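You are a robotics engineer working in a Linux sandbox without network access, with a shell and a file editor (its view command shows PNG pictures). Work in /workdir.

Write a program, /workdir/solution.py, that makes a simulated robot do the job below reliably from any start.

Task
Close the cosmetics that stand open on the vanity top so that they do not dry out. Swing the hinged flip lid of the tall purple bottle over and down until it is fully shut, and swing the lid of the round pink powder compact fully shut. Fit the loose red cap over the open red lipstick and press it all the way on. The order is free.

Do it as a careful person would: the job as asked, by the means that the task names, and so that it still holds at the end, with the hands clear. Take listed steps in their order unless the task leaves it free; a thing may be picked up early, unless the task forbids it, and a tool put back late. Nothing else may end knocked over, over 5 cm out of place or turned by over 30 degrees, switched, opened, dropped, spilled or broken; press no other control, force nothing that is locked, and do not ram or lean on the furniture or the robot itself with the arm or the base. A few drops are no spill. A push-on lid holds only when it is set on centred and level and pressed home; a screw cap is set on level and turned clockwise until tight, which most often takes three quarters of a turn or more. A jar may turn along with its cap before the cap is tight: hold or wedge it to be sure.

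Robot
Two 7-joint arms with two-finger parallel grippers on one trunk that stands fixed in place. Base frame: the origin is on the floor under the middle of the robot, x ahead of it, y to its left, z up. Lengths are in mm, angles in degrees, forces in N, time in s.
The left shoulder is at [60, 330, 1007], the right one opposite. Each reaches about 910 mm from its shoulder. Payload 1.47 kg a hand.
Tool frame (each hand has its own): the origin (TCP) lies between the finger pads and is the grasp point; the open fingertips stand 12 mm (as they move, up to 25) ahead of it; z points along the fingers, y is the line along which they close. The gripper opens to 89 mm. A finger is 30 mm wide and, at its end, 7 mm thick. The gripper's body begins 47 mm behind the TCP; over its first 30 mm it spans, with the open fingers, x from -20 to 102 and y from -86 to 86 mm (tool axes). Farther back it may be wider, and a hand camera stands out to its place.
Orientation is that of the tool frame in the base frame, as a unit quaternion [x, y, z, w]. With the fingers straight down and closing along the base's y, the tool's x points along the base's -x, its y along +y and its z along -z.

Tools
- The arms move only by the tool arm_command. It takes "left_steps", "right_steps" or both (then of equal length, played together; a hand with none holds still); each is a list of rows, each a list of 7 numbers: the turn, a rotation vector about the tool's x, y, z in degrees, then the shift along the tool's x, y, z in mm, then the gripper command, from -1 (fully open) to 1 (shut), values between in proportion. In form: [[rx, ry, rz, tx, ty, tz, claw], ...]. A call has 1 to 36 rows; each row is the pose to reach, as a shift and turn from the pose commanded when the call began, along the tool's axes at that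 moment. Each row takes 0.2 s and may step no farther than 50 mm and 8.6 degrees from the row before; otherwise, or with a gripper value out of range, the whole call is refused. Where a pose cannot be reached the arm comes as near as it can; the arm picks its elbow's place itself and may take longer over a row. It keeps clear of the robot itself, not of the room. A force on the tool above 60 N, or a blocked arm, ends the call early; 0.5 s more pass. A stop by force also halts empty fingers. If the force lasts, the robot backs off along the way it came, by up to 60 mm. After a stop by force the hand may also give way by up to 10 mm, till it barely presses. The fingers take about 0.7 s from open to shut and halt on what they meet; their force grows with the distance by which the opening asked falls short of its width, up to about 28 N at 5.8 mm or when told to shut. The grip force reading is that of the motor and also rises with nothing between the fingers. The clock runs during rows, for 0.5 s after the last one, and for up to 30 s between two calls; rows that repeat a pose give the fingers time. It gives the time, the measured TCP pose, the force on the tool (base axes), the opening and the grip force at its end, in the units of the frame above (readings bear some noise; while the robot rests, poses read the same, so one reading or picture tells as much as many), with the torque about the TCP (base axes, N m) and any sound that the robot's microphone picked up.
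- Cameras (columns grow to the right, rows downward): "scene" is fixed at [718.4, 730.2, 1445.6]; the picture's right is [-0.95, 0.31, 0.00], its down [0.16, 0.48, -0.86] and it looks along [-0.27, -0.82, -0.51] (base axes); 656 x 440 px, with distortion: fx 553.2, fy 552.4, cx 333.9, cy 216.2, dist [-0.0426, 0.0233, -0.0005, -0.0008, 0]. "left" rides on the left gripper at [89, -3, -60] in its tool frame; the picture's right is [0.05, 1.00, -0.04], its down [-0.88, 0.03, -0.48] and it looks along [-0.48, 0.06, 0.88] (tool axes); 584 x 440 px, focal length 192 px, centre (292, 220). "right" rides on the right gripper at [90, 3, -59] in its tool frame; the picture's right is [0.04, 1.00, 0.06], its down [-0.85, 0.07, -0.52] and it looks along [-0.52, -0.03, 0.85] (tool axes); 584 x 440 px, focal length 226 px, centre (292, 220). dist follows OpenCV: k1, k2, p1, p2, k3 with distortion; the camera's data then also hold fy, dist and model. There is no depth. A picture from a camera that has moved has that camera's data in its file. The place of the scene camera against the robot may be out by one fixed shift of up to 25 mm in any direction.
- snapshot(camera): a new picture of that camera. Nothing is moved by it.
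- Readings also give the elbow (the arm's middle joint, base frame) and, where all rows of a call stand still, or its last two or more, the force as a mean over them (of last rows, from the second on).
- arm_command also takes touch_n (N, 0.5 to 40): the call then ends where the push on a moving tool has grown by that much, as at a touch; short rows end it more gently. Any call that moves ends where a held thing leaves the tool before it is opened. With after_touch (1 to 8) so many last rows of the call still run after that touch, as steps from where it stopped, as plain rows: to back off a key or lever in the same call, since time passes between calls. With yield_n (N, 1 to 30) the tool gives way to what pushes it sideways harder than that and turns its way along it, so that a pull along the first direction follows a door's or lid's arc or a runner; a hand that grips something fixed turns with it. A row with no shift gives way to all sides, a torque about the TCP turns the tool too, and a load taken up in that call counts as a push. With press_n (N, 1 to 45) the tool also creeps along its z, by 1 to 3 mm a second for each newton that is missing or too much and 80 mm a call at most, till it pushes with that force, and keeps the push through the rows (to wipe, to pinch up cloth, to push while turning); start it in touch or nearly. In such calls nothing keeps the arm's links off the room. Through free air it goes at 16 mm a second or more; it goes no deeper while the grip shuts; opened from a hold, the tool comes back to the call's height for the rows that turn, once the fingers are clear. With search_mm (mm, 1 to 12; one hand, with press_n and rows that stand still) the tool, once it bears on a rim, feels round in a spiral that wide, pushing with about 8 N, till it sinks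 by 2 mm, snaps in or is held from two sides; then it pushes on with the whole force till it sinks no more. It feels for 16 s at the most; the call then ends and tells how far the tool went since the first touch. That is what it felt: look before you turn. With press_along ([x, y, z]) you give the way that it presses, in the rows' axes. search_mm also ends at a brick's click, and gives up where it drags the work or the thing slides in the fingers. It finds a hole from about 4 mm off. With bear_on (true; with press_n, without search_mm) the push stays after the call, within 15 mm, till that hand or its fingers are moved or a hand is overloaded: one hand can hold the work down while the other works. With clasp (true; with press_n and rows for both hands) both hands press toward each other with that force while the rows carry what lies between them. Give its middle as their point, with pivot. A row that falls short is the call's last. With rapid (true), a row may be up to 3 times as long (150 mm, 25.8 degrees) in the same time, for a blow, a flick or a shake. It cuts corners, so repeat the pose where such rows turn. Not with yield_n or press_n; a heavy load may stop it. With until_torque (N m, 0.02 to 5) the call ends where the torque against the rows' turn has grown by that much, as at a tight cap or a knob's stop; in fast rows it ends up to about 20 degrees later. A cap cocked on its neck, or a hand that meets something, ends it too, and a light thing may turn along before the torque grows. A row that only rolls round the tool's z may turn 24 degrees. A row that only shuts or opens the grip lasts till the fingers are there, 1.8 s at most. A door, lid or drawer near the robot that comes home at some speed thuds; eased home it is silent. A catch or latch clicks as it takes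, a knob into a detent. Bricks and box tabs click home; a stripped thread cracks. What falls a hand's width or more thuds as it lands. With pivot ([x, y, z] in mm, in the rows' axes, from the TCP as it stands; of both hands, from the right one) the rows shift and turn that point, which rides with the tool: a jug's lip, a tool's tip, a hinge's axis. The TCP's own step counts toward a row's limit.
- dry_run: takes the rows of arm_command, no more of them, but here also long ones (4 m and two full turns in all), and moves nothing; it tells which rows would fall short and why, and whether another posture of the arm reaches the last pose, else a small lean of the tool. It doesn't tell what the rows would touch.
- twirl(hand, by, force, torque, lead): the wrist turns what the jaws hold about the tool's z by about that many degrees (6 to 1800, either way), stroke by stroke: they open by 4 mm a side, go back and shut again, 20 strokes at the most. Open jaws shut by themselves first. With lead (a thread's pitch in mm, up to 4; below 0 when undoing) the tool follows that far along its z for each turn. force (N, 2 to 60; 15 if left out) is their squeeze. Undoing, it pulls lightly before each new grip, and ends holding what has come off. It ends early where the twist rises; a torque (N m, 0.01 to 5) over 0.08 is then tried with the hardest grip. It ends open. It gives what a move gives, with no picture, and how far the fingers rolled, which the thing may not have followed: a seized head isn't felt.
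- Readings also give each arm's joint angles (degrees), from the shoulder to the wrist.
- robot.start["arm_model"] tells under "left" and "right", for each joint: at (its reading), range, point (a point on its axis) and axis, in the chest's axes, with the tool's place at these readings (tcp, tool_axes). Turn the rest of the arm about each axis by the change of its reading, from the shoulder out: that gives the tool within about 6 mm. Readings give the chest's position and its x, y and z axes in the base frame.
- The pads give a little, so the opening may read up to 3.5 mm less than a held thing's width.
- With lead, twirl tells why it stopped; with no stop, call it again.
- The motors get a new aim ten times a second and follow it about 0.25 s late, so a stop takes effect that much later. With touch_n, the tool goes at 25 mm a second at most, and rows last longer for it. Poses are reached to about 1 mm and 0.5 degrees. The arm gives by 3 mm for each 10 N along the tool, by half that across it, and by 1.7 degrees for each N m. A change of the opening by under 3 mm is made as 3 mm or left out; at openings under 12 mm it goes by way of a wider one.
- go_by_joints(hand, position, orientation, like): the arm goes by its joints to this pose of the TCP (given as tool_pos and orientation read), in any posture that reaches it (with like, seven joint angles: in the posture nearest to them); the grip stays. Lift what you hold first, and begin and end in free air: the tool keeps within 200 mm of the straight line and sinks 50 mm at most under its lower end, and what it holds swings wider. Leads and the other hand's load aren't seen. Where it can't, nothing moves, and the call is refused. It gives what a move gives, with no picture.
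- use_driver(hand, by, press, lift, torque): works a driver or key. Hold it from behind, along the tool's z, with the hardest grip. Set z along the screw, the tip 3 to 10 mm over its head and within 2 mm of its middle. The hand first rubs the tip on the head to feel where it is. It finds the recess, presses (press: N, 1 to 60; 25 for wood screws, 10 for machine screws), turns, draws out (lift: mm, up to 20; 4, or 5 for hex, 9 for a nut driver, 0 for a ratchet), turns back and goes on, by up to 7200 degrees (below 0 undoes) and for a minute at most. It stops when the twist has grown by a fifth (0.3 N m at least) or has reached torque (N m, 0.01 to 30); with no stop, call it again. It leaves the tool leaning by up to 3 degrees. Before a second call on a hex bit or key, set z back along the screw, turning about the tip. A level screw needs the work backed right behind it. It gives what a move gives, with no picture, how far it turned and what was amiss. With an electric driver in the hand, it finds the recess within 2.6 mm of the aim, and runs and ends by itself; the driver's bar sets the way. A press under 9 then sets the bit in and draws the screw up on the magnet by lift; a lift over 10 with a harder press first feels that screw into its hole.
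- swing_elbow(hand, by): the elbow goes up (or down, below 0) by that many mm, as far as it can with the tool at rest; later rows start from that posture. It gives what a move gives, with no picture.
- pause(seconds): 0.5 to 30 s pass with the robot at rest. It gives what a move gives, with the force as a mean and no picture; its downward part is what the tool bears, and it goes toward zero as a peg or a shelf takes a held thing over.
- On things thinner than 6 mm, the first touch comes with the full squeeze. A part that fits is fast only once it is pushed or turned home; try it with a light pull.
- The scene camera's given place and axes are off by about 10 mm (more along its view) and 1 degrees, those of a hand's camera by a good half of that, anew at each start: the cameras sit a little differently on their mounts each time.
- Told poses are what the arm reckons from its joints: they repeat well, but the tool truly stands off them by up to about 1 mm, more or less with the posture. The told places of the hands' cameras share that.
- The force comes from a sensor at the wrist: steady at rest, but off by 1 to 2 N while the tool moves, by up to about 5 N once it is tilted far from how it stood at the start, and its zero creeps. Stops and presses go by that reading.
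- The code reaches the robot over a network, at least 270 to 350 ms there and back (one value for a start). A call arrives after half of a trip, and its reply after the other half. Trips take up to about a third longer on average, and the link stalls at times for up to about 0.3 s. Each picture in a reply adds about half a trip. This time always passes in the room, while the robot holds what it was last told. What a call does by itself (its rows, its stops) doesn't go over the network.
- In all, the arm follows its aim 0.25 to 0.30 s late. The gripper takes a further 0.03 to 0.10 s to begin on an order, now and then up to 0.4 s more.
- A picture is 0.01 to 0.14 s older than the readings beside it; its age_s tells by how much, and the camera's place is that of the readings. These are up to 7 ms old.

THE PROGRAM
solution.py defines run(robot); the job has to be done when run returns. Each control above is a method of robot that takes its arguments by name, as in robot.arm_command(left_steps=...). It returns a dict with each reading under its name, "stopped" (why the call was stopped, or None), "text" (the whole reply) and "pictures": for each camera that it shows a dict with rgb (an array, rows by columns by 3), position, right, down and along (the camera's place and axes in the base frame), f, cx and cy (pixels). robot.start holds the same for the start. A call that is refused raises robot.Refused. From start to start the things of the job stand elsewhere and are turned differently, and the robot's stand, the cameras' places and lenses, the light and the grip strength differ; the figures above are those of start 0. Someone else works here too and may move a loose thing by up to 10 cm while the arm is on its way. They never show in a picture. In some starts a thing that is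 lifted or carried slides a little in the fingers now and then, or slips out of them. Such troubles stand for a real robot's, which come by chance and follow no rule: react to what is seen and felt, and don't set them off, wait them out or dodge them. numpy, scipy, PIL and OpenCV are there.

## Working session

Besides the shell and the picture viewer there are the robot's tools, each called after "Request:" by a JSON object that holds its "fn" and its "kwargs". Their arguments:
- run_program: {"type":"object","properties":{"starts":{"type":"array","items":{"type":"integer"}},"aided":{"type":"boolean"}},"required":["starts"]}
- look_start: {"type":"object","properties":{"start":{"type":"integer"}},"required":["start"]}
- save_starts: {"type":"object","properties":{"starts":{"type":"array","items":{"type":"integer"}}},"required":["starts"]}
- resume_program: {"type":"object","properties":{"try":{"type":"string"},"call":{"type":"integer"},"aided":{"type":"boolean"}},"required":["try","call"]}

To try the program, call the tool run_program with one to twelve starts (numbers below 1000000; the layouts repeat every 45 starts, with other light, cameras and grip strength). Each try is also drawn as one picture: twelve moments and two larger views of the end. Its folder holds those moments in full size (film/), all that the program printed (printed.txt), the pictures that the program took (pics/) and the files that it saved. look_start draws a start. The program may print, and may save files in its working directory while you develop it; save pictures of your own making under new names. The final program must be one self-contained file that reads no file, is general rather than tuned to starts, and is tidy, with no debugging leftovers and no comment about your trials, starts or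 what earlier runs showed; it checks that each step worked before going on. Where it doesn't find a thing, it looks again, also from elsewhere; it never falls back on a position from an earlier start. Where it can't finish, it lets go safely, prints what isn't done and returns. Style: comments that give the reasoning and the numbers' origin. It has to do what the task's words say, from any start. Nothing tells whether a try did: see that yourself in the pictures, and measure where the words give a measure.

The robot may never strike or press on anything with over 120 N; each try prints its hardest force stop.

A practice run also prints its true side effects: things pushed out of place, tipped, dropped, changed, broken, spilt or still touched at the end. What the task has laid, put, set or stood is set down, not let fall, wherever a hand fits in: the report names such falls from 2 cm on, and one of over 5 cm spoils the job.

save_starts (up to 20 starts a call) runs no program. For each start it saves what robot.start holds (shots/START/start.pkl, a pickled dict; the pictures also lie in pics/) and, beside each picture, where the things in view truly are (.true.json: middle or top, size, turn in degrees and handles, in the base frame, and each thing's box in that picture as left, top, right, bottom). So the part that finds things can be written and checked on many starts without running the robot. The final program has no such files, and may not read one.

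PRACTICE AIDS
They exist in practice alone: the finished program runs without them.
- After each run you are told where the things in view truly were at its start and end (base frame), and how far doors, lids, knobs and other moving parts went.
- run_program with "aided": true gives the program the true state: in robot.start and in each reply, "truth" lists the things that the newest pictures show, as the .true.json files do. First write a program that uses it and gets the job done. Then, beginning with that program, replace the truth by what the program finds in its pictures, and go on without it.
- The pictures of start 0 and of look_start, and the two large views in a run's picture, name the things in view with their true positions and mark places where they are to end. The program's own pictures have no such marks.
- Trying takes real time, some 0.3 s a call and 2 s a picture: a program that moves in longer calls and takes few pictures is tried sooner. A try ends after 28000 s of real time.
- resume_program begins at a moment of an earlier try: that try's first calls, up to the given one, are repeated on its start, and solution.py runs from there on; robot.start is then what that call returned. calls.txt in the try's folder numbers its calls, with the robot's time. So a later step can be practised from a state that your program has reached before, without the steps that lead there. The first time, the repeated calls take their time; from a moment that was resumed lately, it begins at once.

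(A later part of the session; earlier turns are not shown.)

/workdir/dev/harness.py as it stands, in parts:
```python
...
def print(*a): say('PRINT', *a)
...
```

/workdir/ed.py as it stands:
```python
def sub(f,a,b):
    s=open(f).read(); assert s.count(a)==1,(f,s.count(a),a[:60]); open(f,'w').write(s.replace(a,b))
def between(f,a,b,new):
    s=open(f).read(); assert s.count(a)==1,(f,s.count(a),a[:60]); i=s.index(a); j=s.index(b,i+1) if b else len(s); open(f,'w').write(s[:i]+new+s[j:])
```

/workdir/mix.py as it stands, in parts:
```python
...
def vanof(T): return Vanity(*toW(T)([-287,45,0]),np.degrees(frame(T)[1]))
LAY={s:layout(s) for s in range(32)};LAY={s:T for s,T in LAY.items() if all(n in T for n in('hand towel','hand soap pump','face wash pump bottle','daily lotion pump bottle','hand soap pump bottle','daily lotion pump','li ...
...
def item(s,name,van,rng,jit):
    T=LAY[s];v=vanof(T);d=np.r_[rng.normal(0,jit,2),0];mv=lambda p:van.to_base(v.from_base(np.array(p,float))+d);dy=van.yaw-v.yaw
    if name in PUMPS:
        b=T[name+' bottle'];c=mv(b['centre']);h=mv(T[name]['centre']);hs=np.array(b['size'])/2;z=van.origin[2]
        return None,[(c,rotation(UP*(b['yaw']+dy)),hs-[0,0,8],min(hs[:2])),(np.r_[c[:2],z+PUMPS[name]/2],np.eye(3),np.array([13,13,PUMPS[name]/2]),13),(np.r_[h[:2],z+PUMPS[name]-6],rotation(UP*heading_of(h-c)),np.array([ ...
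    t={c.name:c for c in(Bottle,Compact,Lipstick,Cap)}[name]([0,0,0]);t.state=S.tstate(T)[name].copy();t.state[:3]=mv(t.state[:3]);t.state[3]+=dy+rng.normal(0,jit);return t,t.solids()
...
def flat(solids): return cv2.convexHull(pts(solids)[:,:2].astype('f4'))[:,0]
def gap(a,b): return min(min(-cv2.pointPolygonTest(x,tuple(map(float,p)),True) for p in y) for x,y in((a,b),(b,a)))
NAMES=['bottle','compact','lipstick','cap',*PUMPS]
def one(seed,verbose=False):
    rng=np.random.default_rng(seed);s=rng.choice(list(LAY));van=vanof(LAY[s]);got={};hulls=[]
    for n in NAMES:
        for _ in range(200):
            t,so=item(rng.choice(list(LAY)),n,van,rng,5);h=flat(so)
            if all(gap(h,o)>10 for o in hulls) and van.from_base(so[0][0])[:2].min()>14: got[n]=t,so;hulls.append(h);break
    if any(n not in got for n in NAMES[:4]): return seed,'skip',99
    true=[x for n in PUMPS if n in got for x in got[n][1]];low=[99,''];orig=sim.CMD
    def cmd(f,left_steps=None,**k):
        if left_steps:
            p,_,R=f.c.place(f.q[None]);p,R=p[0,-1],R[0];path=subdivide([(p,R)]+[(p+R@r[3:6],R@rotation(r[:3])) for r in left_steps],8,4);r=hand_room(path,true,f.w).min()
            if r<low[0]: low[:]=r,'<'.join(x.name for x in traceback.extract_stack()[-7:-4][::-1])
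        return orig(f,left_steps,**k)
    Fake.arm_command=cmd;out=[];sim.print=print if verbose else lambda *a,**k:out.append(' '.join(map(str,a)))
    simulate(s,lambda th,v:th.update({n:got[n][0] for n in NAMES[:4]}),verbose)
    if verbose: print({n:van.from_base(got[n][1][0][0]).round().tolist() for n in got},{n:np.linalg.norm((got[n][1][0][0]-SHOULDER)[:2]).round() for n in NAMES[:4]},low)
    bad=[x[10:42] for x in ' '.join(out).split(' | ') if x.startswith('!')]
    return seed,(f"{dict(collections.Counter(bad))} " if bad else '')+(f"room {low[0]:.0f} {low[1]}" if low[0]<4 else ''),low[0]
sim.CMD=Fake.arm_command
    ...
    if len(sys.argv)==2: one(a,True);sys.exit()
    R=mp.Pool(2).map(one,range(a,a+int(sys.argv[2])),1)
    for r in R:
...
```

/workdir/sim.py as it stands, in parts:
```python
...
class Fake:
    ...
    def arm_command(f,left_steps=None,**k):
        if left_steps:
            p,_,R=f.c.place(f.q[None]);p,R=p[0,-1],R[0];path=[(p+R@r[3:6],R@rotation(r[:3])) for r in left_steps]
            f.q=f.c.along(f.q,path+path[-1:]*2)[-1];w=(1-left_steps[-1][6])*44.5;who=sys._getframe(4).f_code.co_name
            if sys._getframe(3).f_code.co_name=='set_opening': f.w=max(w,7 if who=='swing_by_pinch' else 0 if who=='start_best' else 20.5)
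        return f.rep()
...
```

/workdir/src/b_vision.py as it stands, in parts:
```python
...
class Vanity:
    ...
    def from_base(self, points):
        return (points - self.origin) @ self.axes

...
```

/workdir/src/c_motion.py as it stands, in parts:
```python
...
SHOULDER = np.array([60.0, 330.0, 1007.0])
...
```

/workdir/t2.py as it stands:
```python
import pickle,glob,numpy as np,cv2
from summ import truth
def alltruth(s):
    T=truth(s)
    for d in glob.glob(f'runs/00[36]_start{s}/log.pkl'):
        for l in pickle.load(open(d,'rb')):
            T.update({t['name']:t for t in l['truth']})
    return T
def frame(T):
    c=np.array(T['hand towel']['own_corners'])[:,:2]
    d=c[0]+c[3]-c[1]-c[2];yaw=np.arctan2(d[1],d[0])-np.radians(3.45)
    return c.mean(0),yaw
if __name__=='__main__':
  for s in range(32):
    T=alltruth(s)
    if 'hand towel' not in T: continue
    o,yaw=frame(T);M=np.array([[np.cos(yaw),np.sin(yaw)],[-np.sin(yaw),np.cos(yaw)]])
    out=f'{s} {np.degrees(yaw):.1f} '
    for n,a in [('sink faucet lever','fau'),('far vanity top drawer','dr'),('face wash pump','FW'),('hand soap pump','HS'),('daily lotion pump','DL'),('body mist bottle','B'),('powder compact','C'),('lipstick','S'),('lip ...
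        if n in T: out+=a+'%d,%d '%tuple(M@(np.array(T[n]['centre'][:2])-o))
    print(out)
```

```bash
cat /tmp/bash_jobs.1000/ec111d62bc6a/stdout /tmp/bash_jobs.1000/ec111d62bc6a/stderr | cut -c1-170; cd /workdir
```

```text
0 {"the fingers missed the compact's": 6, 'the cap is not in the fingers.': 6, ' the compact is not surely close': 1, ' the lipstick is not surely clos': 1} 
1 {"the fingers missed the compact's": 6, 'the cap is not in the fingers.': 6, ' the compact is not surely close': 1, ' the lipstick is not surely clos': 1} 
2 {"the fingers missed the compact's": 6, 'the cap is not in the fingers.': 6, ' the compact is not surely close': 1, ' the lipstick is not surely clos': 1} 
3 {"the fingers missed the compact's": 6, 'the cap is not in the fingers.': 6, ' the compact is not surely close': 1, ' the lipstick is not surely clos': 1} 
4 {"the fingers missed the compact's": 6, 'the cap is not in the fingers.': 6, ' the compact is not surely close': 1, ' the lipstick is not surely clos': 1} 
5 {"the fingers missed the compact's": 6, 'the cap is not in the fingers.': 6, ' the compact is not surely close': 1, ' the lipstick is not surely clos': 1} 
6 {"the fingers missed the compact's": 5, 'the cap is not in the fingers.': 6, ' the compact is not surely close': 1, ' the lipstick is not surely clos': 1} 
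7 {"the fingers missed the compact's": 6, 'the cap is not in the fingers.': 6, ' the compact is not surely close': 1, ' the lipstick is not surely clos': 1} 
8 {"the fingers missed the compact's": 6, 'the cap is not in the fingers.': 6, ' the compact is not surely close': 1, ' the lipstick is not surely clos': 1} 
9 {"the fingers missed the compact's": 6, 'the cap is not in the fingers.': 6, ' the compact is not surely close': 1, ' the lipstick is not surely clos': 1} 
10 {"the fingers missed the compact's": 6, 'the cap is not in the fingers.': 6, ' the compact is not surely close': 1, ' the lipstick is not surely clos': 1} 
11 {"the fingers missed the compact's": 6, 'there is no clear way for the ha': 6, 'the cap is not in the fingers.': 6, ' the compact is not surely close': 1, ' the bottle
12 {"the fingers missed the compact's": 6, 'the cap is not in the fingers.': 6, ' the compact is not surely close': 1, ' the lipstick is not surely clos': 1} 
13 {"the fingers missed the compact's": 6, 'the cap is not in the fingers.': 6, ' the compact is not surely close': 1, ' the lipstick is not surely clos': 1} 
14 {"the fingers missed the compact's": 6, 'the cap is not in the fingers.': 6, ' the compact is not surely close': 1, ' the lipstick is not surely clos': 1} 
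15 {"the fingers missed the compact's": 6, 'the cap is not in the fingers.': 6, ' the compact is not surely close': 1, ' the lipstick is not surely clos': 1} 
16 {"the fingers missed the compact's": 6, 'the cap is not in the fingers.': 6, ' the compact is not surely close': 1, ' the lipstick is not surely clos': 1} 
17 {"the fingers missed the compact's": 6, 'the cap is not in the fingers.': 6, ' the compact is not surely close': 1, ' the lipstick is not surely clos': 1} 
18 {"the fingers missed the compact's": 6, 'the cap is not in the fingers.': 6, ' the compact is not surely close': 1, ' the lipstick is not surely clos': 1} 
19 {"the fingers missed the compact's": 6, 'the cap is not in the fingers.': 6, ' the compact is not surely close': 1, ' the lipstick is not surely clos': 1} 
20 {"the fingers missed the compact's": 6, 'the cap is not in the fingers.': 6, ' the compact is not surely close': 1, ' the lipstick is not surely clos': 1} 
21 {"the fingers missed the compact's": 6, 'the cap is not in the fingers.': 6, ' the compact is not surely close': 1, ' the lipstick is not surely clos': 1} 
22 {"the fingers missed the compact's": 6, 'the cap is not in the fingers.': 6, ' the compact is not surely close': 1, ' the lipstick is not surely clos': 1} 
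23 {"the fingers missed the compact's": 6, 'the cap is not in the fingers.': 6, ' the compact is not surely close': 1, ' the lipstick is not surely clos': 1} 
24 {"the fingers missed the compact's": 6, 'the cap is not in the fingers.': 6, ' the compact is not surely close': 1, ' the lipstick is not surely clos': 1} 
25 {"the fingers missed the compact's": 6, 'the cap is not in the fingers.': 6, ' the compact is not surely close': 1, ' the lipstick is not surely clos': 1} 
26 {"the fingers missed the compact's": 6, 'the cap is not in the fingers.': 6, ' the compact is not surely close': 1, ' the lipstick is not surely clos': 1} 
27 {"the fingers missed the compact's": 6, 'the cap is not in the fingers.': 6, ' the compact is not surely close': 1, ' the lipstick is not surely clos': 1} 
28 {"the fingers missed the compact's": 6, 'the cap is not in the fingers.': 6, ' the compact is not surely close': 1, ' the lipstick is not surely clos': 1} 
29 {"the fingers missed the compact's": 6, 'the cap is not in the fingers.': 6, ' the compact is not surely close': 1, ' the lipstick is not surely clos': 1} 
30 {"the fingers missed the compact's": 6, 'the cap is not in the fingers.': 6, ' the compact is not surely close': 1, ' the lipstick is not surely clos': 1} 
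31 {"the fingers missed the compact's": 6, 'the cap is not in the fingers.': 6, ' the compact is not surely close': 1, ' the lipstick is not surely clos': 1} 
32 {"the fingers missed the compact's": 6, 'the hand does not fit in over th': 1, 'the cap is not in the fingers.': 5, ' the compact is not surely close': 1, ' the lipsti
33 {"the fingers missed the compact's": 6, 'the cap is not in the fingers.': 6, ' the compact is not surely close': 1, ' the lipstick is not surely clos': 1} 
34 {"the fingers missed the compact's": 6, 'the cap is not in the fingers.': 6, ' the compact is not surely close': 1, ' the lipstick is not surely clos': 1} 
35 {"the fingers missed the compact's": 6, 'the cap is not in the fingers.': 6, ' the compact is not surely close': 1, ' the lipstick is not surely clos': 1} 
36 {"the fingers missed the compact's": 6, 'the cap is not in the fingers.': 6, ' the compact is not surely close': 1, ' the lipstick is not surely clos': 1} 
37 {"the fingers missed the compact's": 6, 'the cap is not in the fingers.': 6, ' the compact is not surely close': 1, ' the lipstick is not surely clos': 1} 
38 {"the fingers missed the compact's": 6, 'the hand does not fit in over th': 6, ' the compact is not surely close': 1, ' the lipstick is not surely clos': 1} 
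39 {"the fingers missed the compact's": 6, 'the cap is not in the fingers.': 6, ' the compact is not surely close': 1, ' the lipstick is not surely clos': 1} 
40 {"the fingers missed the compact's": 6, 'the cap is not in the fingers.': 6, ' the compact is not surely close': 1, ' the lipstick is not surely clos': 1} 
41 {"the fingers missed the compact's": 6, 'the cap is not in the fingers.': 6, ' the compact is not surely close': 1, ' the lipstick is not surely clos': 1} 
42 {"the fingers missed the compact's": 6, 'the cap is not in the fingers.': 6, ' the compact is not surely close': 1, ' the lipstick is not surely clos': 1} 
43 {"the fingers missed the compact's": 6, 'the cap is not in the fingers.': 6, ' the compact is not surely close': 1, ' the lipstick is not surely clos': 1} 
44 {"the fingers missed the compact's": 6, 'the cap is not in the fingers.': 6, ' the compact is not surely close': 1, ' the lipstick is not surely clos': 1} 
45 {"the fingers missed the compact's": 6, 'the cap is not in the fingers.': 6, ' the compact is not surely close': 1, ' the lipstick is not surely clos': 1} 
46 {"the fingers missed the compact's": 6, 'the cap is not in the fingers.': 6, ' the compact is not surely close': 1, ' the lipstick is not surely clos': 1} 
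47 {"the fingers missed the compact's": 6, 'the cap is not in the fingers.': 6, ' the compact is not surely close': 1, ' the lipstick is not surely clos': 1} 
48 {"the fingers missed the compact's": 6, 'the cap is not in the fingers.': 6, ' the compact is not surely close': 1, ' the lipstick is not surely clos': 1} 
49 {"the fingers missed the compact's": 6, 'the cap is not in the fingers.': 6, ' the compact is not surely close': 1, ' the lipstick is not surely clos': 1} 
50 {"the fingers missed the compact's": 6, 'the hand does not fit in over th': 1, 'the cap is not in the fingers.': 5, ' the compact is not surely close': 1, ' the lipsti
51 {"the fingers missed the compact's": 6, 'the cap is not in the fingers.': 6, ' the compact is not surely close': 1, ' the lipstick is not surely clos': 1} 
52 {"the fingers missed the compact's": 6, 'the cap is not in the fingers.': 6, ' the compact is not surely close': 1, ' the lipstick is not surely clos': 1} 
53 {"the fingers missed the compact's": 6, 'the hand does not fit in over th': 1, 'the cap is not in the fingers.': 5, ' the compact is not surely close': 1, ' the lipsti
54 {"the fingers missed the compact's": 6, 'the cap is not in the fingers.': 6, ' the compact is not surely close': 1, ' the lipstick is not surely clos': 1} 
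55 {"the fingers missed the compact's": 6, 'the cap is not in the fingers.': 6, ' the compact is not surely close': 1, ' the lipstick is not surely clos': 1} 
56 {"the fingers missed the compact's": 6, 'the cap is not in the fingers.': 6, ' the compact is not surely close': 1, ' the lipstick is not surely clos': 1} 
57 {"the fingers missed the compact's": 6, 'the cap is not in the fingers.': 6, ' the compact is not surely close': 1, ' the lipstick is not surely clos': 1} 
58 {"the fingers missed the compact's": 6, 'the cap is not in the fingers.': 6, ' the compact is not surely close': 1, ' the lipstick is not surely clos': 1} 
59 {"the fingers missed the compact's": 6, 'the cap is not in the fingers.': 6, ' the compact is not surely close': 1, ' the lipstick is not surely clos': 1} 
60 {"the fingers missed the compact's": 6, 'the cap is not in the fingers.': 6, ' the compact is not surely close': 1, ' the lipstick is not surely clos': 1} 
61 {"the fingers missed the compact's": 6, 'the cap is not in the fingers.': 6, ' the compact is not surely close': 1, ' the lipstick is not surely clos': 1} 
62 {"the fingers missed the compact's": 6, 'the cap is not in the fingers.': 6, ' the compact is not surely close': 1, ' the lipstick is not surely clos': 1} 
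63 {"the fingers missed the compact's": 6, 'the cap is not in the fingers.': 6, ' the compact is not surely close': 1, ' the lipstick is not surely clos': 1} 
64 {"the fingers missed the compact's": 6, 'the hand does not fit in over th': 2, 'the cap is not in the fingers.': 4, ' the compact is not surely close': 1, ' the lipsti
65 {"the fingers missed the compact's": 6, 'the cap is not in the fingers.': 6, ' the compact is not surely close': 1, ' the lipstick is not surely clos': 1} 
66 {"the fingers missed the compact's": 6, 'the cap is not in the fingers.': 6, ' the compact is not surely close': 1, ' the lipstick is not surely clos': 1} 
67 {"the fingers missed the compact's": 6, 'the cap is not in the fingers.': 6, ' the compact is not surely close': 1, ' the lipstick is not surely clos': 1} 
68 {"the fingers missed the compact's": 6, 'the cap is not in the fingers.': 6, ' the compact is not surely close': 1, ' the lipstick is not surely clos': 1} 
69 {"the fingers missed the compact's": 6, 'the cap is not in the fingers.': 6, ' the compact is not surely close': 1, ' the lipstick is not surely clos': 1} 
70 {"the fingers missed the compact's": 6, 'the cap is not in the fingers.': 6, ' the compact is not surely close': 1, ' the lipstick is not surely clos': 1} 
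71 {"the fingers missed the compact's": 6, 'the cap is not in the fingers.': 6, ' the compact is not surely close': 1, ' the lipstick is not surely clos': 1} 
72 {"the fingers missed the compact's": 6, 'the cap is not in the fingers.': 6, ' the compact is not surely close': 1, ' the lipstick is not surely clos': 1} 
73 {"the fingers missed the compact's": 6, 'the hand does not fit in over th': 6, ' the compact is not surely close': 1, ' the lipstick is not surely clos': 1} 
74 {"the fingers missed the compact's": 6, 'the cap is not in the fingers.': 6, ' the compact is not surely close': 1, ' the lipstick is not surely clos': 1} 
75 {"the fingers missed the compact's": 6, 'the cap is not in the fingers.': 6, ' the compact is not surely close': 1, ' the lipstick is not surely clos': 1} 
76 {"the fingers missed the compact's": 6, 'the cap is not in the fingers.': 6, ' the compact is not surely close': 1, ' the lipstick is not surely clos': 1} 
77 {"the fingers missed the compact's": 6, 'the cap is not in the fingers.': 6, ' the compact is not surely close': 1, ' the lipstick is not surely clos': 1} 
78 {"the fingers missed the compact's": 6, 'the cap is not in the fingers.': 6, ' the compact is not surely close': 1, ' the lipstick is not surely clos': 1} 
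79 {"the fingers missed the compact's": 6, 'the cap is not in the fingers.': 6, ' the compact is not surely close': 1, ' the lipstick is not surely clos': 1} 
80 {"the fingers missed the compact's": 6, 'the cap is not in the fingers.': 6, ' the compact is not surely close': 1, ' the lipstick is not surely clos': 1} 
81 {"the fingers missed the compact's": 6, 'the cap is not in the fingers.': 6, ' the compact is not surely close': 1, ' the lipstick is not surely clos': 1} 
82 {"the fingers missed the compact's": 6, 'the cap is not in the fingers.': 6, ' the compact is not surely close': 1, ' the lipstick is not surely clos': 1} 
83 {"the fingers missed the compact's": 6, 'the cap is not in the fingers.': 6, ' the compact is not surely close': 1, ' the lipstick is not surely clos': 1} 
84 {"the fingers missed the compact's": 6, 'the cap is not in the fingers.': 6, ' the compact is not surely close': 1, ' the lipstick is not surely clos': 1} 
85 {"the fingers missed the compact's": 6, 'the cap is not in the fingers.': 6, ' the compact is not surely close': 1, ' the lipstick is not surely clos': 1} 
86 {"the fingers missed the compact's": 6, 'the cap is not in the fingers.': 6, ' the compact is not surely close': 1, ' the lipstick is not surely clos': 1} 
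87 {"the fingers missed the compact's": 6, 'the cap is not in the fingers.': 6, ' the compact is not surely close': 1, ' the lipstick is not surely clos': 1} 
88 {"the fingers missed the compact's": 6, 'the cap is not in the fingers.': 6, ' the compact is not surely close': 1, ' the lipstick is not surely clos': 1} 
89 {"the fingers missed the compact's": 6, 'the cap is not in the fingers.': 6, ' the compact is not surely close': 1, ' the lipstick is not surely clos': 1} 
90 {"the fingers missed the compact's": 6, 'the cap is not in the fingers.': 6, ' the compact is not surely close': 1, ' the lipstick is not surely clos': 1} 
91 {"the fingers missed the compact's": 6, 'the cap is not in the fingers.': 6, ' the compact is not surely close': 1, ' the lipstick is not surely clos': 1} 
92 {"the fingers missed the compact's": 6, 'the cap is not in the fingers.': 6, ' the compact is not surely close': 1, ' the lipstick is not surely clos': 1} 
93 {"the fingers missed the compact's": 6, 'the cap is not in the fingers.': 6, ' the compact is not surely close': 1, ' the lipstick is not surely clos': 1} 
94 {"the fingers missed the compact's": 6, 'the cap is not in the fingers.': 6, ' the compact is not surely close': 1, ' the lipstick is not surely clos': 1} 
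< truncated lines 96-108 >
...ck is not surely clos': 1} 
108 {"the fingers missed the compact's": 6, 'the cap is not in the fingers.': 6, ' the compact is not surely close': 1, ' the lipstick is not surely clos': 1} 
109 {"the fingers missed the compact's": 6, 'the cap is not in the fingers.': 6, ' the compact is not surely close': 1, ' the lipstick is not surely clos': 1} 
110 {"the fingers missed the compact's": 6, 'the cap is not in the fingers.': 6, ' the compact is not surely close': 1, ' the lipstick is not surely clos': 1} 
111 {"the fingers missed the compact's": 6, 'the cap is not in the fingers.': 6, ' the compact is not surely close': 1, ' the lipstick is not surely clos': 1} 
112 {"the fingers missed the compact's": 6, 'the cap is not in the fingers.': 6, ' the compact is not surely close': 1, ' the lipstick is not surely clos': 1} 
113 {"the fingers missed the compact's": 6, 'the cap is not in the fingers.': 6, ' the compact is not surely close': 1, ' the lipstick is not surely clos': 1} 
114 {"the fingers missed the compact's": 6, 'the cap is not in the fingers.': 6, ' the compact is not surely close': 1, ' the lipstick is not surely clos': 1} 
115 {"the fingers missed the compact's": 6, 'the cap is not in the fingers.': 6, ' the compact is not surely close': 1, ' the lipstick is not surely clos': 1} 
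116 {"the fingers missed the compact's": 6, 'the cap is not in the fingers.': 6, ' the compact is not surely close': 1, ' the lipstick is not surely clos': 1} 
117 {"the fingers missed the compact's": 6, 'the cap is not in the fingers.': 6, ' the compact is not surely close': 1, ' the lipstick is not surely clos': 1} 
118 {"the fingers missed the compact's": 6, 'the cap is not in the fingers.': 6, ' the compact is not surely close': 1, ' the lipstick is not surely clos': 1} 
119 {"the fingers missed the compact's": 6, 'the cap is not in the fingers.': 6, ' the compact is not surely close': 1, ' the lipstick is not surely clos': 1} 
120 {"the fingers missed the compact's": 6, 'the cap is not in the fingers.': 6, ' the compact is not surely close': 1, ' the lipstick is not surely clos': 1} 
121 {"the fingers missed the compact's": 6, 'the cap is not in the fingers.': 6, ' the compact is not surely close': 1, ' the lipstick is not surely clos': 1} 
122 {"the fingers missed the compact's": 6, 'the cap is not in the fingers.': 6, ' the compact is not surely close': 1, ' the lipstick is not surely clos': 1} 
123 {"the fingers missed the compact's": 6, 'the cap is not in the fingers.': 6, ' the compact is not surely close': 1, ' the lipstick is not surely clos': 1} 
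124 {"the fingers missed the compact's": 6, 'the cap is not in the fingers.': 6, ' the compact is not surely close': 1, ' the lipstick is not surely clos': 1} 
125 {"the fingers missed the compact's": 6, 'the cap is not in the fingers.': 6, ' the compact is not surely close': 1, ' the lipstick is not surely clos': 1} 
126 {"the fingers missed the compact's": 6, 'the cap is not in the fingers.': 6, ' the compact is not surely close': 1, ' the lipstick is not surely clos': 1} 
127 {"the fingers missed the compact's": 6, 'the cap is not in the fingers.': 6, ' the compact is not surely close': 1, ' the lipstick is not surely clos': 1} 
128 {"the fingers missed the compact's": 6, 'the cap is not in the fingers.': 6, ' the compact is not surely close': 1, ' the lipstick is not surely clos': 1} 
129 {"the fingers missed the compact's": 6, 'the cap is not in the fingers.': 6, ' the compact is not surely close': 1, ' the lipstick is not surely clos': 1} 
130 {"the fingers missed the compact's": 6, 'the cap is not in the fingers.': 6, ' the compact is not surely close': 1, ' the lipstick is not surely clos': 1} 
131 {"the fingers missed the compact's": 6, 'the cap is not in the fingers.': 6, ' the compact is not surely close': 1, ' the lipstick is not surely clos': 1} 
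132 {"the fingers missed the compact's": 6, 'the hand does not fit in over th': 6, ' the compact is not surely close': 1, ' the lipstick is not surely clos': 1} 
133 {"the fingers missed the compact's": 6, 'the cap is not in the fingers.': 6, ' the compact is not surely close': 1, ' the lipstick is not surely clos': 1} 
134 {"the fingers missed the compact's": 6, 'the cap is not in the fingers.': 6, ' the compact is not surely close': 1, ' the lipstick is not surely clos': 1} 
135 {"the fingers missed the compact's": 6, 'the cap is not in the fingers.': 6, ' the compact is not surely close': 1, ' the lipstick is not surely clos': 1} 
136 {"the fingers missed the compact's": 6, 'the cap is not in the fingers.': 6, ' the compact is not surely close': 1, ' the lipstick is not surely clos': 1} 
137 {"the fingers missed the compact's": 6, 'the cap is not in the fingers.': 6, ' the compact is not surely close': 1, ' the lipstick is not surely clos': 1} 
138 {"the fingers missed the compact's": 6, 'the cap is not in the fingers.': 6, ' the compact is not surely close': 1, ' the lipstick is not surely clos': 1} 
139 {"the fingers missed the compact's": 6, 'the cap is not in the fingers.': 6, ' the compact is not surely close': 1, ' the lipstick is not surely clos': 1} 
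140 {"the fingers missed the compact's": 6, 'the cap is not in the fingers.': 6, ' the compact is not surely close': 1, ' the lipstick is not surely clos': 1} 
141 {"the fingers missed the compact's": 6, 'the cap is not in the fingers.': 6, ' the compact is not surely close': 1, ' the lipstick is not surely clos': 1} 
142 {"the fingers missed the compact's": 6, 'the cap is not in the fingers.': 6, ' the compact is not surely close': 1, ' the lipstick is not surely clos': 1} 
143 {"the fingers missed the compact's": 6, 'the cap is not in the fingers.': 6, ' the compact is not surely close': 1, ' the lipstick is not surely clos': 1} 
144 {"the fingers missed the compact's": 6, 'the cap is not in the fingers.': 6, ' the compact is not surely close': 1, ' the lipstick is not surely clos': 1} 
145 {"the fingers missed the compact's": 6, 'the cap is not in the fingers.': 6, ' the compact is not surely close': 1, ' the lipstick is not surely clos': 1} 
146 {"the fingers missed the compact's": 6, 'the cap is not in the fingers.': 6, ' the compact is not surely close': 1, ' the lipstick is not surely clos': 1} 
147 {"the fingers missed the compact's": 6, 'the cap is not in the fingers.': 6, ' the compact is not surely close': 1, ' the lipstick is not surely clos': 1} 
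148 {"the fingers missed the compact's": 6, 'the cap is not in the fingers.': 6, ' the compact is not surely close': 1, ' the lipstick is not surely clos': 1} 
149 {"the fingers missed the compact's": 6, 'the cap is not in the fingers.': 6, ' the compact is not surely close': 1, ' the lipstick is not surely clos': 1} 
150 {"the fingers missed the compact's": 6, 'the cap is not in the fingers.': 6, ' the compact is not surely close': 1, ' the lipstick is not surely clos': 1} 
151 {"the fingers missed the compact's": 6, 'the cap is not in the fingers.': 6, ' the compact is not surely close': 1, ' the lipstick is not surely clos': 1} 
152 {"the fingers missed the compact's": 6, 'the cap is not in the fingers.': 6, ' the compact is not surely close': 1, ' the lipstick is not surely clos': 1} 
153 {"the fingers missed the compact's": 6, 'the cap is not in the fingers.': 6, ' the compact is not surely close': 1, ' the lipstick is not surely clos': 1} 
154 {"the fingers missed the compact's": 6, 'the cap is not in the fingers.': 6, ' the compact is not surely close': 1, ' the lipstick is not surely clos': 1} 
155 {"the fingers missed the compact's": 6, 'the hand does not fit in over th': 6, ' the compact is not surely close': 1, ' the lipstick is not surely clos': 1} 
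156 {"the fingers missed the compact's": 6, 'the hand does not fit in over th': 6, ' the compact is not surely close': 1, ' the lipstick is not surely clos': 1} 
157 {"the fingers missed the compact's": 6, 'the cap is not in the fingers.': 6, ' the compact is not surely close': 1, ' the lipstick is not surely clos': 1} 
158 {"the fingers missed the compact's": 6, 'the cap is not in the fingers.': 6, ' the compact is not surely close': 1, ' the lipstick is not surely clos': 1} 
159 {"the fingers missed the compact's": 6, 'the cap is not in the fingers.': 6, ' the compact is not surely close': 1, ' the lipstick is not surely clos': 1} 
160 {"the fingers missed the compact's": 6, 'the hand does not fit in over th': 6, ' the compact is not surely close': 1, ' the lipstick is not surely clos': 1} 
161 {"the fingers missed the compact's": 6, 'the cap is not in the fingers.': 6, ' the compact is not surely close': 1, ' the lipstick is not surely clos': 1} 
162 {"the fingers missed the compact's": 6, 'the cap is not in the fingers.': 6, ' the compact is not surely close': 1, ' the lipstick is not surely clos': 1} 
163 {"the fingers missed the compact's": 6, 'the hand does not fit in over th': 6, ' the compact is not surely close': 1, ' the lipstick is not surely clos': 1} 
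164 {"the fingers missed the compact's": 6, 'the cap is not in the fingers.': 6, ' the compact is not surely close': 1, ' the lipstick is not surely clos': 1} 
165 {"the fingers missed the compact's": 6, 'the cap is not in the fingers.': 6, ' the compact is not surely close': 1, ' the lipstick is not surely clos': 1} 
166 {"the fingers missed the compact's": 6, 'the cap is not in the fingers.': 6, ' the compact is not surely close': 1, ' the lipstick is not surely clos': 1} 
167 {"the fingers missed the compact's": 6, 'the cap is not in the fingers.': 6, ' the compact is not surely close': 1, ' the lipstick is not surely clos': 1} 
168 {"the fingers missed the compact's": 6, 'the cap is not in the fingers.': 6, ' the compact is not surely close': 1, ' the lipstick is not surely clos': 1} 
169 {"the fingers missed the compact's": 6, 'the cap is not in the fingers.': 6, ' the compact is not surely close': 1, ' the lipstick is not surely clos': 1} 
170 {"the fingers missed the compact's": 6, 'the cap is not in the fingers.': 6, ' the compact is not surely close': 1, ' the lipstick is not surely clos': 1} 
171 {"the fingers missed the compact's": 6, 'the cap is not in the fingers.': 6, ' the compact is not surely close': 1, ' the lipstick is not surely clos': 1} 
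172 {"the fingers missed the compact's": 6, 'the cap is not in the fingers.': 6, ' the compact is not surely close': 1, ' the lipstick is not surely clos': 1} 
173 {"the fingers missed the compact's": 6, 'the cap is not in the fingers.': 6, ' the compact is not surely close': 1, ' the lipstick is not surely clos': 1} 
174 {"the fingers missed the compact's": 6, 'the hand does not fit in over th': 6, ' the compact is not surely close': 1, ' the lipstick is not surely clos': 1} 
175 {"the fingers missed the compact's": 6, 'the cap is not in the fingers.': 6, ' the compact is not surely close': 1, ' the lipstick is not surely clos': 1} 
176 {"the fingers missed the compact's": 6, 'the cap is not in the fingers.': 6, ' the compact is not surely close': 1, ' the lipstick is not surely clos': 1} 
177 {"the fingers missed the compact's": 6, 'the cap is not in the fingers.': 6, ' the compact is not surely close': 1, ' the lipstick is not surely clos': 1} 
178 {"the fingers missed the compact's": 6, 'the cap is not in the fingers.': 6, ' the compact is not surely close': 1, ' the lipstick is not surely clos': 1} 
179 {"the fingers missed the compact's": 6, 'the hand does not fit in over th': 6, ' the compact is not surely close': 1, ' the lipstick is not surely clos': 1} 
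180 {"the fingers missed the compact's": 6, 'the cap is not in the fingers.': 6, ' the compact is not surely close': 1, ' the lipstick is not surely clos': 1} 
181 {"the fingers missed the compact's": 6, 'the cap is not in the fingers.': 6, ' the compact is not surely close': 1, ' the lipstick is not surely clos': 1} 
182 {"the fingers missed the compact's": 6, 'the cap is not in the fingers.': 6, ' the compact is not surely close': 1, ' the lipstick is not surely clos': 1} 
183 {'there is no clear way for the ha': 5, 'the cap is not in the fingers.': 6, ' the compact is not surely close': 1, ' the lipstick is not surely clos': 1} 
184 {"the fingers missed the compact's": 6, 'the cap is not in the fingers.': 6, ' the compact is not surely close': 1, ' the lipstick is not surely clos': 1} 
185 {"the fingers missed the compact's": 6, 'the cap is not in the fingers.': 6, ' the compact is not surely close': 1, ' the lipstick is not surely clos': 1} 
186 {"the fingers missed the compact's": 6, 'the cap is not in the fingers.': 6, ' the compact is not surely close': 1, ' the lipstick is not surely clos': 1} 
187 {"the fingers missed the compact's": 6, 'the cap is not in the fingers.': 6, ' the compact is not surely close': 1, ' the lipstick is not surely clos': 1} 
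188 {"the fingers missed the compact's": 6, 'the cap is not in the fingers.': 6, ' the compact is not surely close': 1, ' the lipstick is not surely clos': 1} 
189 {"the fingers missed the compact's": 6, 'the cap is not in the fingers.': 6, ' the compact is not surely close': 1, ' the lipstick is not surely clos': 1} 
190 {"the fingers missed the compact's": 6, 'the cap is not in the fingers.': 6, ' the compact is not surely close': 1, ' the lipstick is not surely clos': 1} 
191 {"the fingers missed the compact's": 6, 'the cap is not in the fingers.': 6, ' the compact is not surely close': 1, ' the lipstick is not surely clos': 1} 
192 {"the fingers missed the compact's": 6, 'the cap is not in the fingers.': 6, ' the compact is not surely close': 1, ' the lipstick is not surely clos': 1} 
193 {"the fingers missed the compact's": 6, 'the cap is not in the fingers.': 6, ' the compact is not surely close': 1, ' the lipstick is not surely clos': 1} 
194 {"the fingers missed the compact's": 6, 'the cap is not in the fingers.': 6, ' the compact is not surely close': 1, ' the lipstick is not surely clos': 1} 
195 {"the fingers missed the compact's": 6, 'the cap is not in the fingers.': 6, ' the compact is not surely close': 1, ' the lipstick is not surely clos': 1} 
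196 {"the fingers missed the compact's": 6, 'the cap is not in the fingers.': 6, ' the compact is not surely close': 1, ' the lipstick is not surely clos': 1} 
197 {"the fingers missed the compact's": 6, 'the cap is not in the fingers.': 6, ' the compact is not surely close': 1, ' the lipstick is not surely clos': 1} 
198 {"the fingers missed the compact's": 6, 'the cap is not in the fingers.': 6, ' the compact is not surely close': 1, ' the lipstick is not surely clos': 1} 
199 {"the fingers missed the compact's": 6, 'the cap is not in the fingers.': 6, ' the compact is not surely close': 1, ' the lipstick is not surely clos': 1} room 2 feel
[16.  26.4 44.5 68.1]

real	19m21.569s
user	38m18.834s
sys	0m3.868s
```

```bash
cd /workdir && python3 - <<'EOF'
from ed import *
sub('sim.py',";who=sys._getframe(4).f_code.co_name\n            if sys._getframe(3).f_code.co_name=='set_opening': f.w",";st=[x.name for x in traceback.extract_stack()]\n            if 'set_opening' in st: who=st[st.index('set_opening')-1];f.w")
sub('mix.py',"""    return seed,(f"{dict(collections.Counter(bad))} " if bad else '')""","""    where=' '.join(f"{n[:3]}{van.from_base(got[n][1][0][0])[:2].round().astype(int).tolist()}r{np.linalg.norm((got[n][1][0][0]-SHOULDER)[:2]):.0f}" for n in NAMES[:4])+f" yaw{van.yaw:.0f} sh{van.from_base(SHOULDER)[:2].round().astype(int).tolist()}"
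    return seed,(f"{len(bad)} FAIL{[b.split()[1] for b in bad if 'surely' in b]} {where} " if bad else '')""")
sub('mix.py',"range(a,a+int(sys.argv[2])),1)","range(a,a+int(sys.argv[2])) if len(sys.argv)==3 else map(int,sys.argv[1:]),1)")
EOF
timeout 560 python3 mix.py 38 73 132 155 156 160 163 174 179 11 183 6 64 | head -20
```

```text
38 7 FAIL['lipstick'] bot[216, 140]r657 com[64, 263]r475 lip[246, 26]r730 cap[61, 32]r570 yaw5 sh[-399, 370] 
132 7 FAIL['lipstick'] bot[220, 147]r764 com[75, 269]r587 lip[239, 24]r837 cap[70, 65]r671 yaw-6 sh[-487, 439] 
155 7 FAIL['lipstick'] bot[294, 94]r810 com[99, 194]r592 lip[254, 71]r785 cap[81, 54]r645 yaw3 sh[-445, 427] 
156 7 FAIL['lipstick'] bot[219, 150]r753 com[106, 217]r622 lip[257, 69]r821 cap[55, 137]r611 yaw2 sh[-474, 443] 
160 7 FAIL['lipstick'] bot[238, 152]r765 com[94, 222]r605 lip[222, 96]r773 cap[38, 128]r597 yaw-5 sh[-470, 442] 
163 7 FAIL['lipstick'] bot[297, 105]r827 com[96, 282]r584 lip[250, 76]r794 cap[107, 86]r662 yaw-6 sh[-476, 399] 
174 7 FAIL['lipstick'] bot[245, 157]r755 com[115, 185]r624 lip[253, 93]r787 cap[90, 45]r668 yaw0 sh[-462, 421] 
179 7 FAIL['lipstick'] bot[239, 157]r769 com[118, 184]r646 lip[257, 98]r808 cap[62, 68]r654 yaw2 sh[-474, 443] 
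11 7 FAIL['bottle'] bot[319, 197]r862 com[103, 217]r647 lip[39, 36]r660 cap[102, 63]r702 yaw-4 sh[-522, 385] 
183 1 FAIL[] bot[233, 175]r756 com[106, 185]r635 lip[168, 216]r681 cap[41, 79]r631 yaw2 sh[-474, 443] 
64 2 FAIL[] bot[231, 163]r703 com[62, 263]r513 lip[244, 18]r773 cap[80, 67]r607 yaw-1 sh[-436, 386] 
[47.2 48.1 56.7 89.2]
```

```bash
cd /workdir && cat > t34.py <<'EOF'
from mix import *
G=collections.defaultdict(list);rng=np.random.default_rng(0);o=[]
for s in LAY:
    van=vanof(LAY[s]);I={n:item(s,n,van,rng,0)[1] for n in NAMES};H={n:flat(I[n][:1]) for n in NAMES}
    for a,b in itertools.combinations(NAMES,2): G[a,b].append(gap(H[a],H[b]))
    l,b=[van.from_base(I[n][0][0])[:2].round().astype(int).tolist() for n in('lipstick','bottle')]
    if l[0]>140:o.append((s,l,b))
for k,g in G.items():
    if min(g)<60: print(k,np.sort(g)[:5].round())
print(o)
EOF
python3 t34.py
```

```text
('bottle', 'compact') [44. 58. 61. 69. 74.]
('bottle', 'lipstick') [25. 35. 38. 42. 52.]
('bottle', 'face wash pump') [25. 28. 30. 30. 32.]
('bottle', 'daily lotion pump') [53. 64. 78. 82. 88.]
('compact', 'lipstick') [34. 34. 37. 42. 57.]
('compact', 'cap') [27. 34. 39. 43. 51.]
('lipstick', 'cap') [31. 39. 39. 41. 43.]
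('face wash pump', 'daily lotion pump') [26. 28. 35. 43. 43.]
('face wash pump', 'hand soap pump') [29. 35. 38. 39. 41.]
('daily lotion pump', 'hand soap pump') [44. 45. 55. 58. 59.]
[(0, [197, 184], [278, 203]), (3, [250, 96], [312, 191]), (6, [182, 169], [268, 178]), (7, [249, 75], [278, 130]), (8, [143, 75], [292, 151]), (9, [193, 69], [301, 96]), (12, [158, 25], [198, 141]), (13, [197, 185], [292, 168]), (15, [166, 221], [240, 121]), (18, [218, 94], [244, 193]), (19, [145, 144], [251, 122]), (22, [180, 203], [286, 125]), (23, [199, 208], [237, 148]), (25, [218, 199], [295, 101]), (26, [245, 20], [261, 183])]
```

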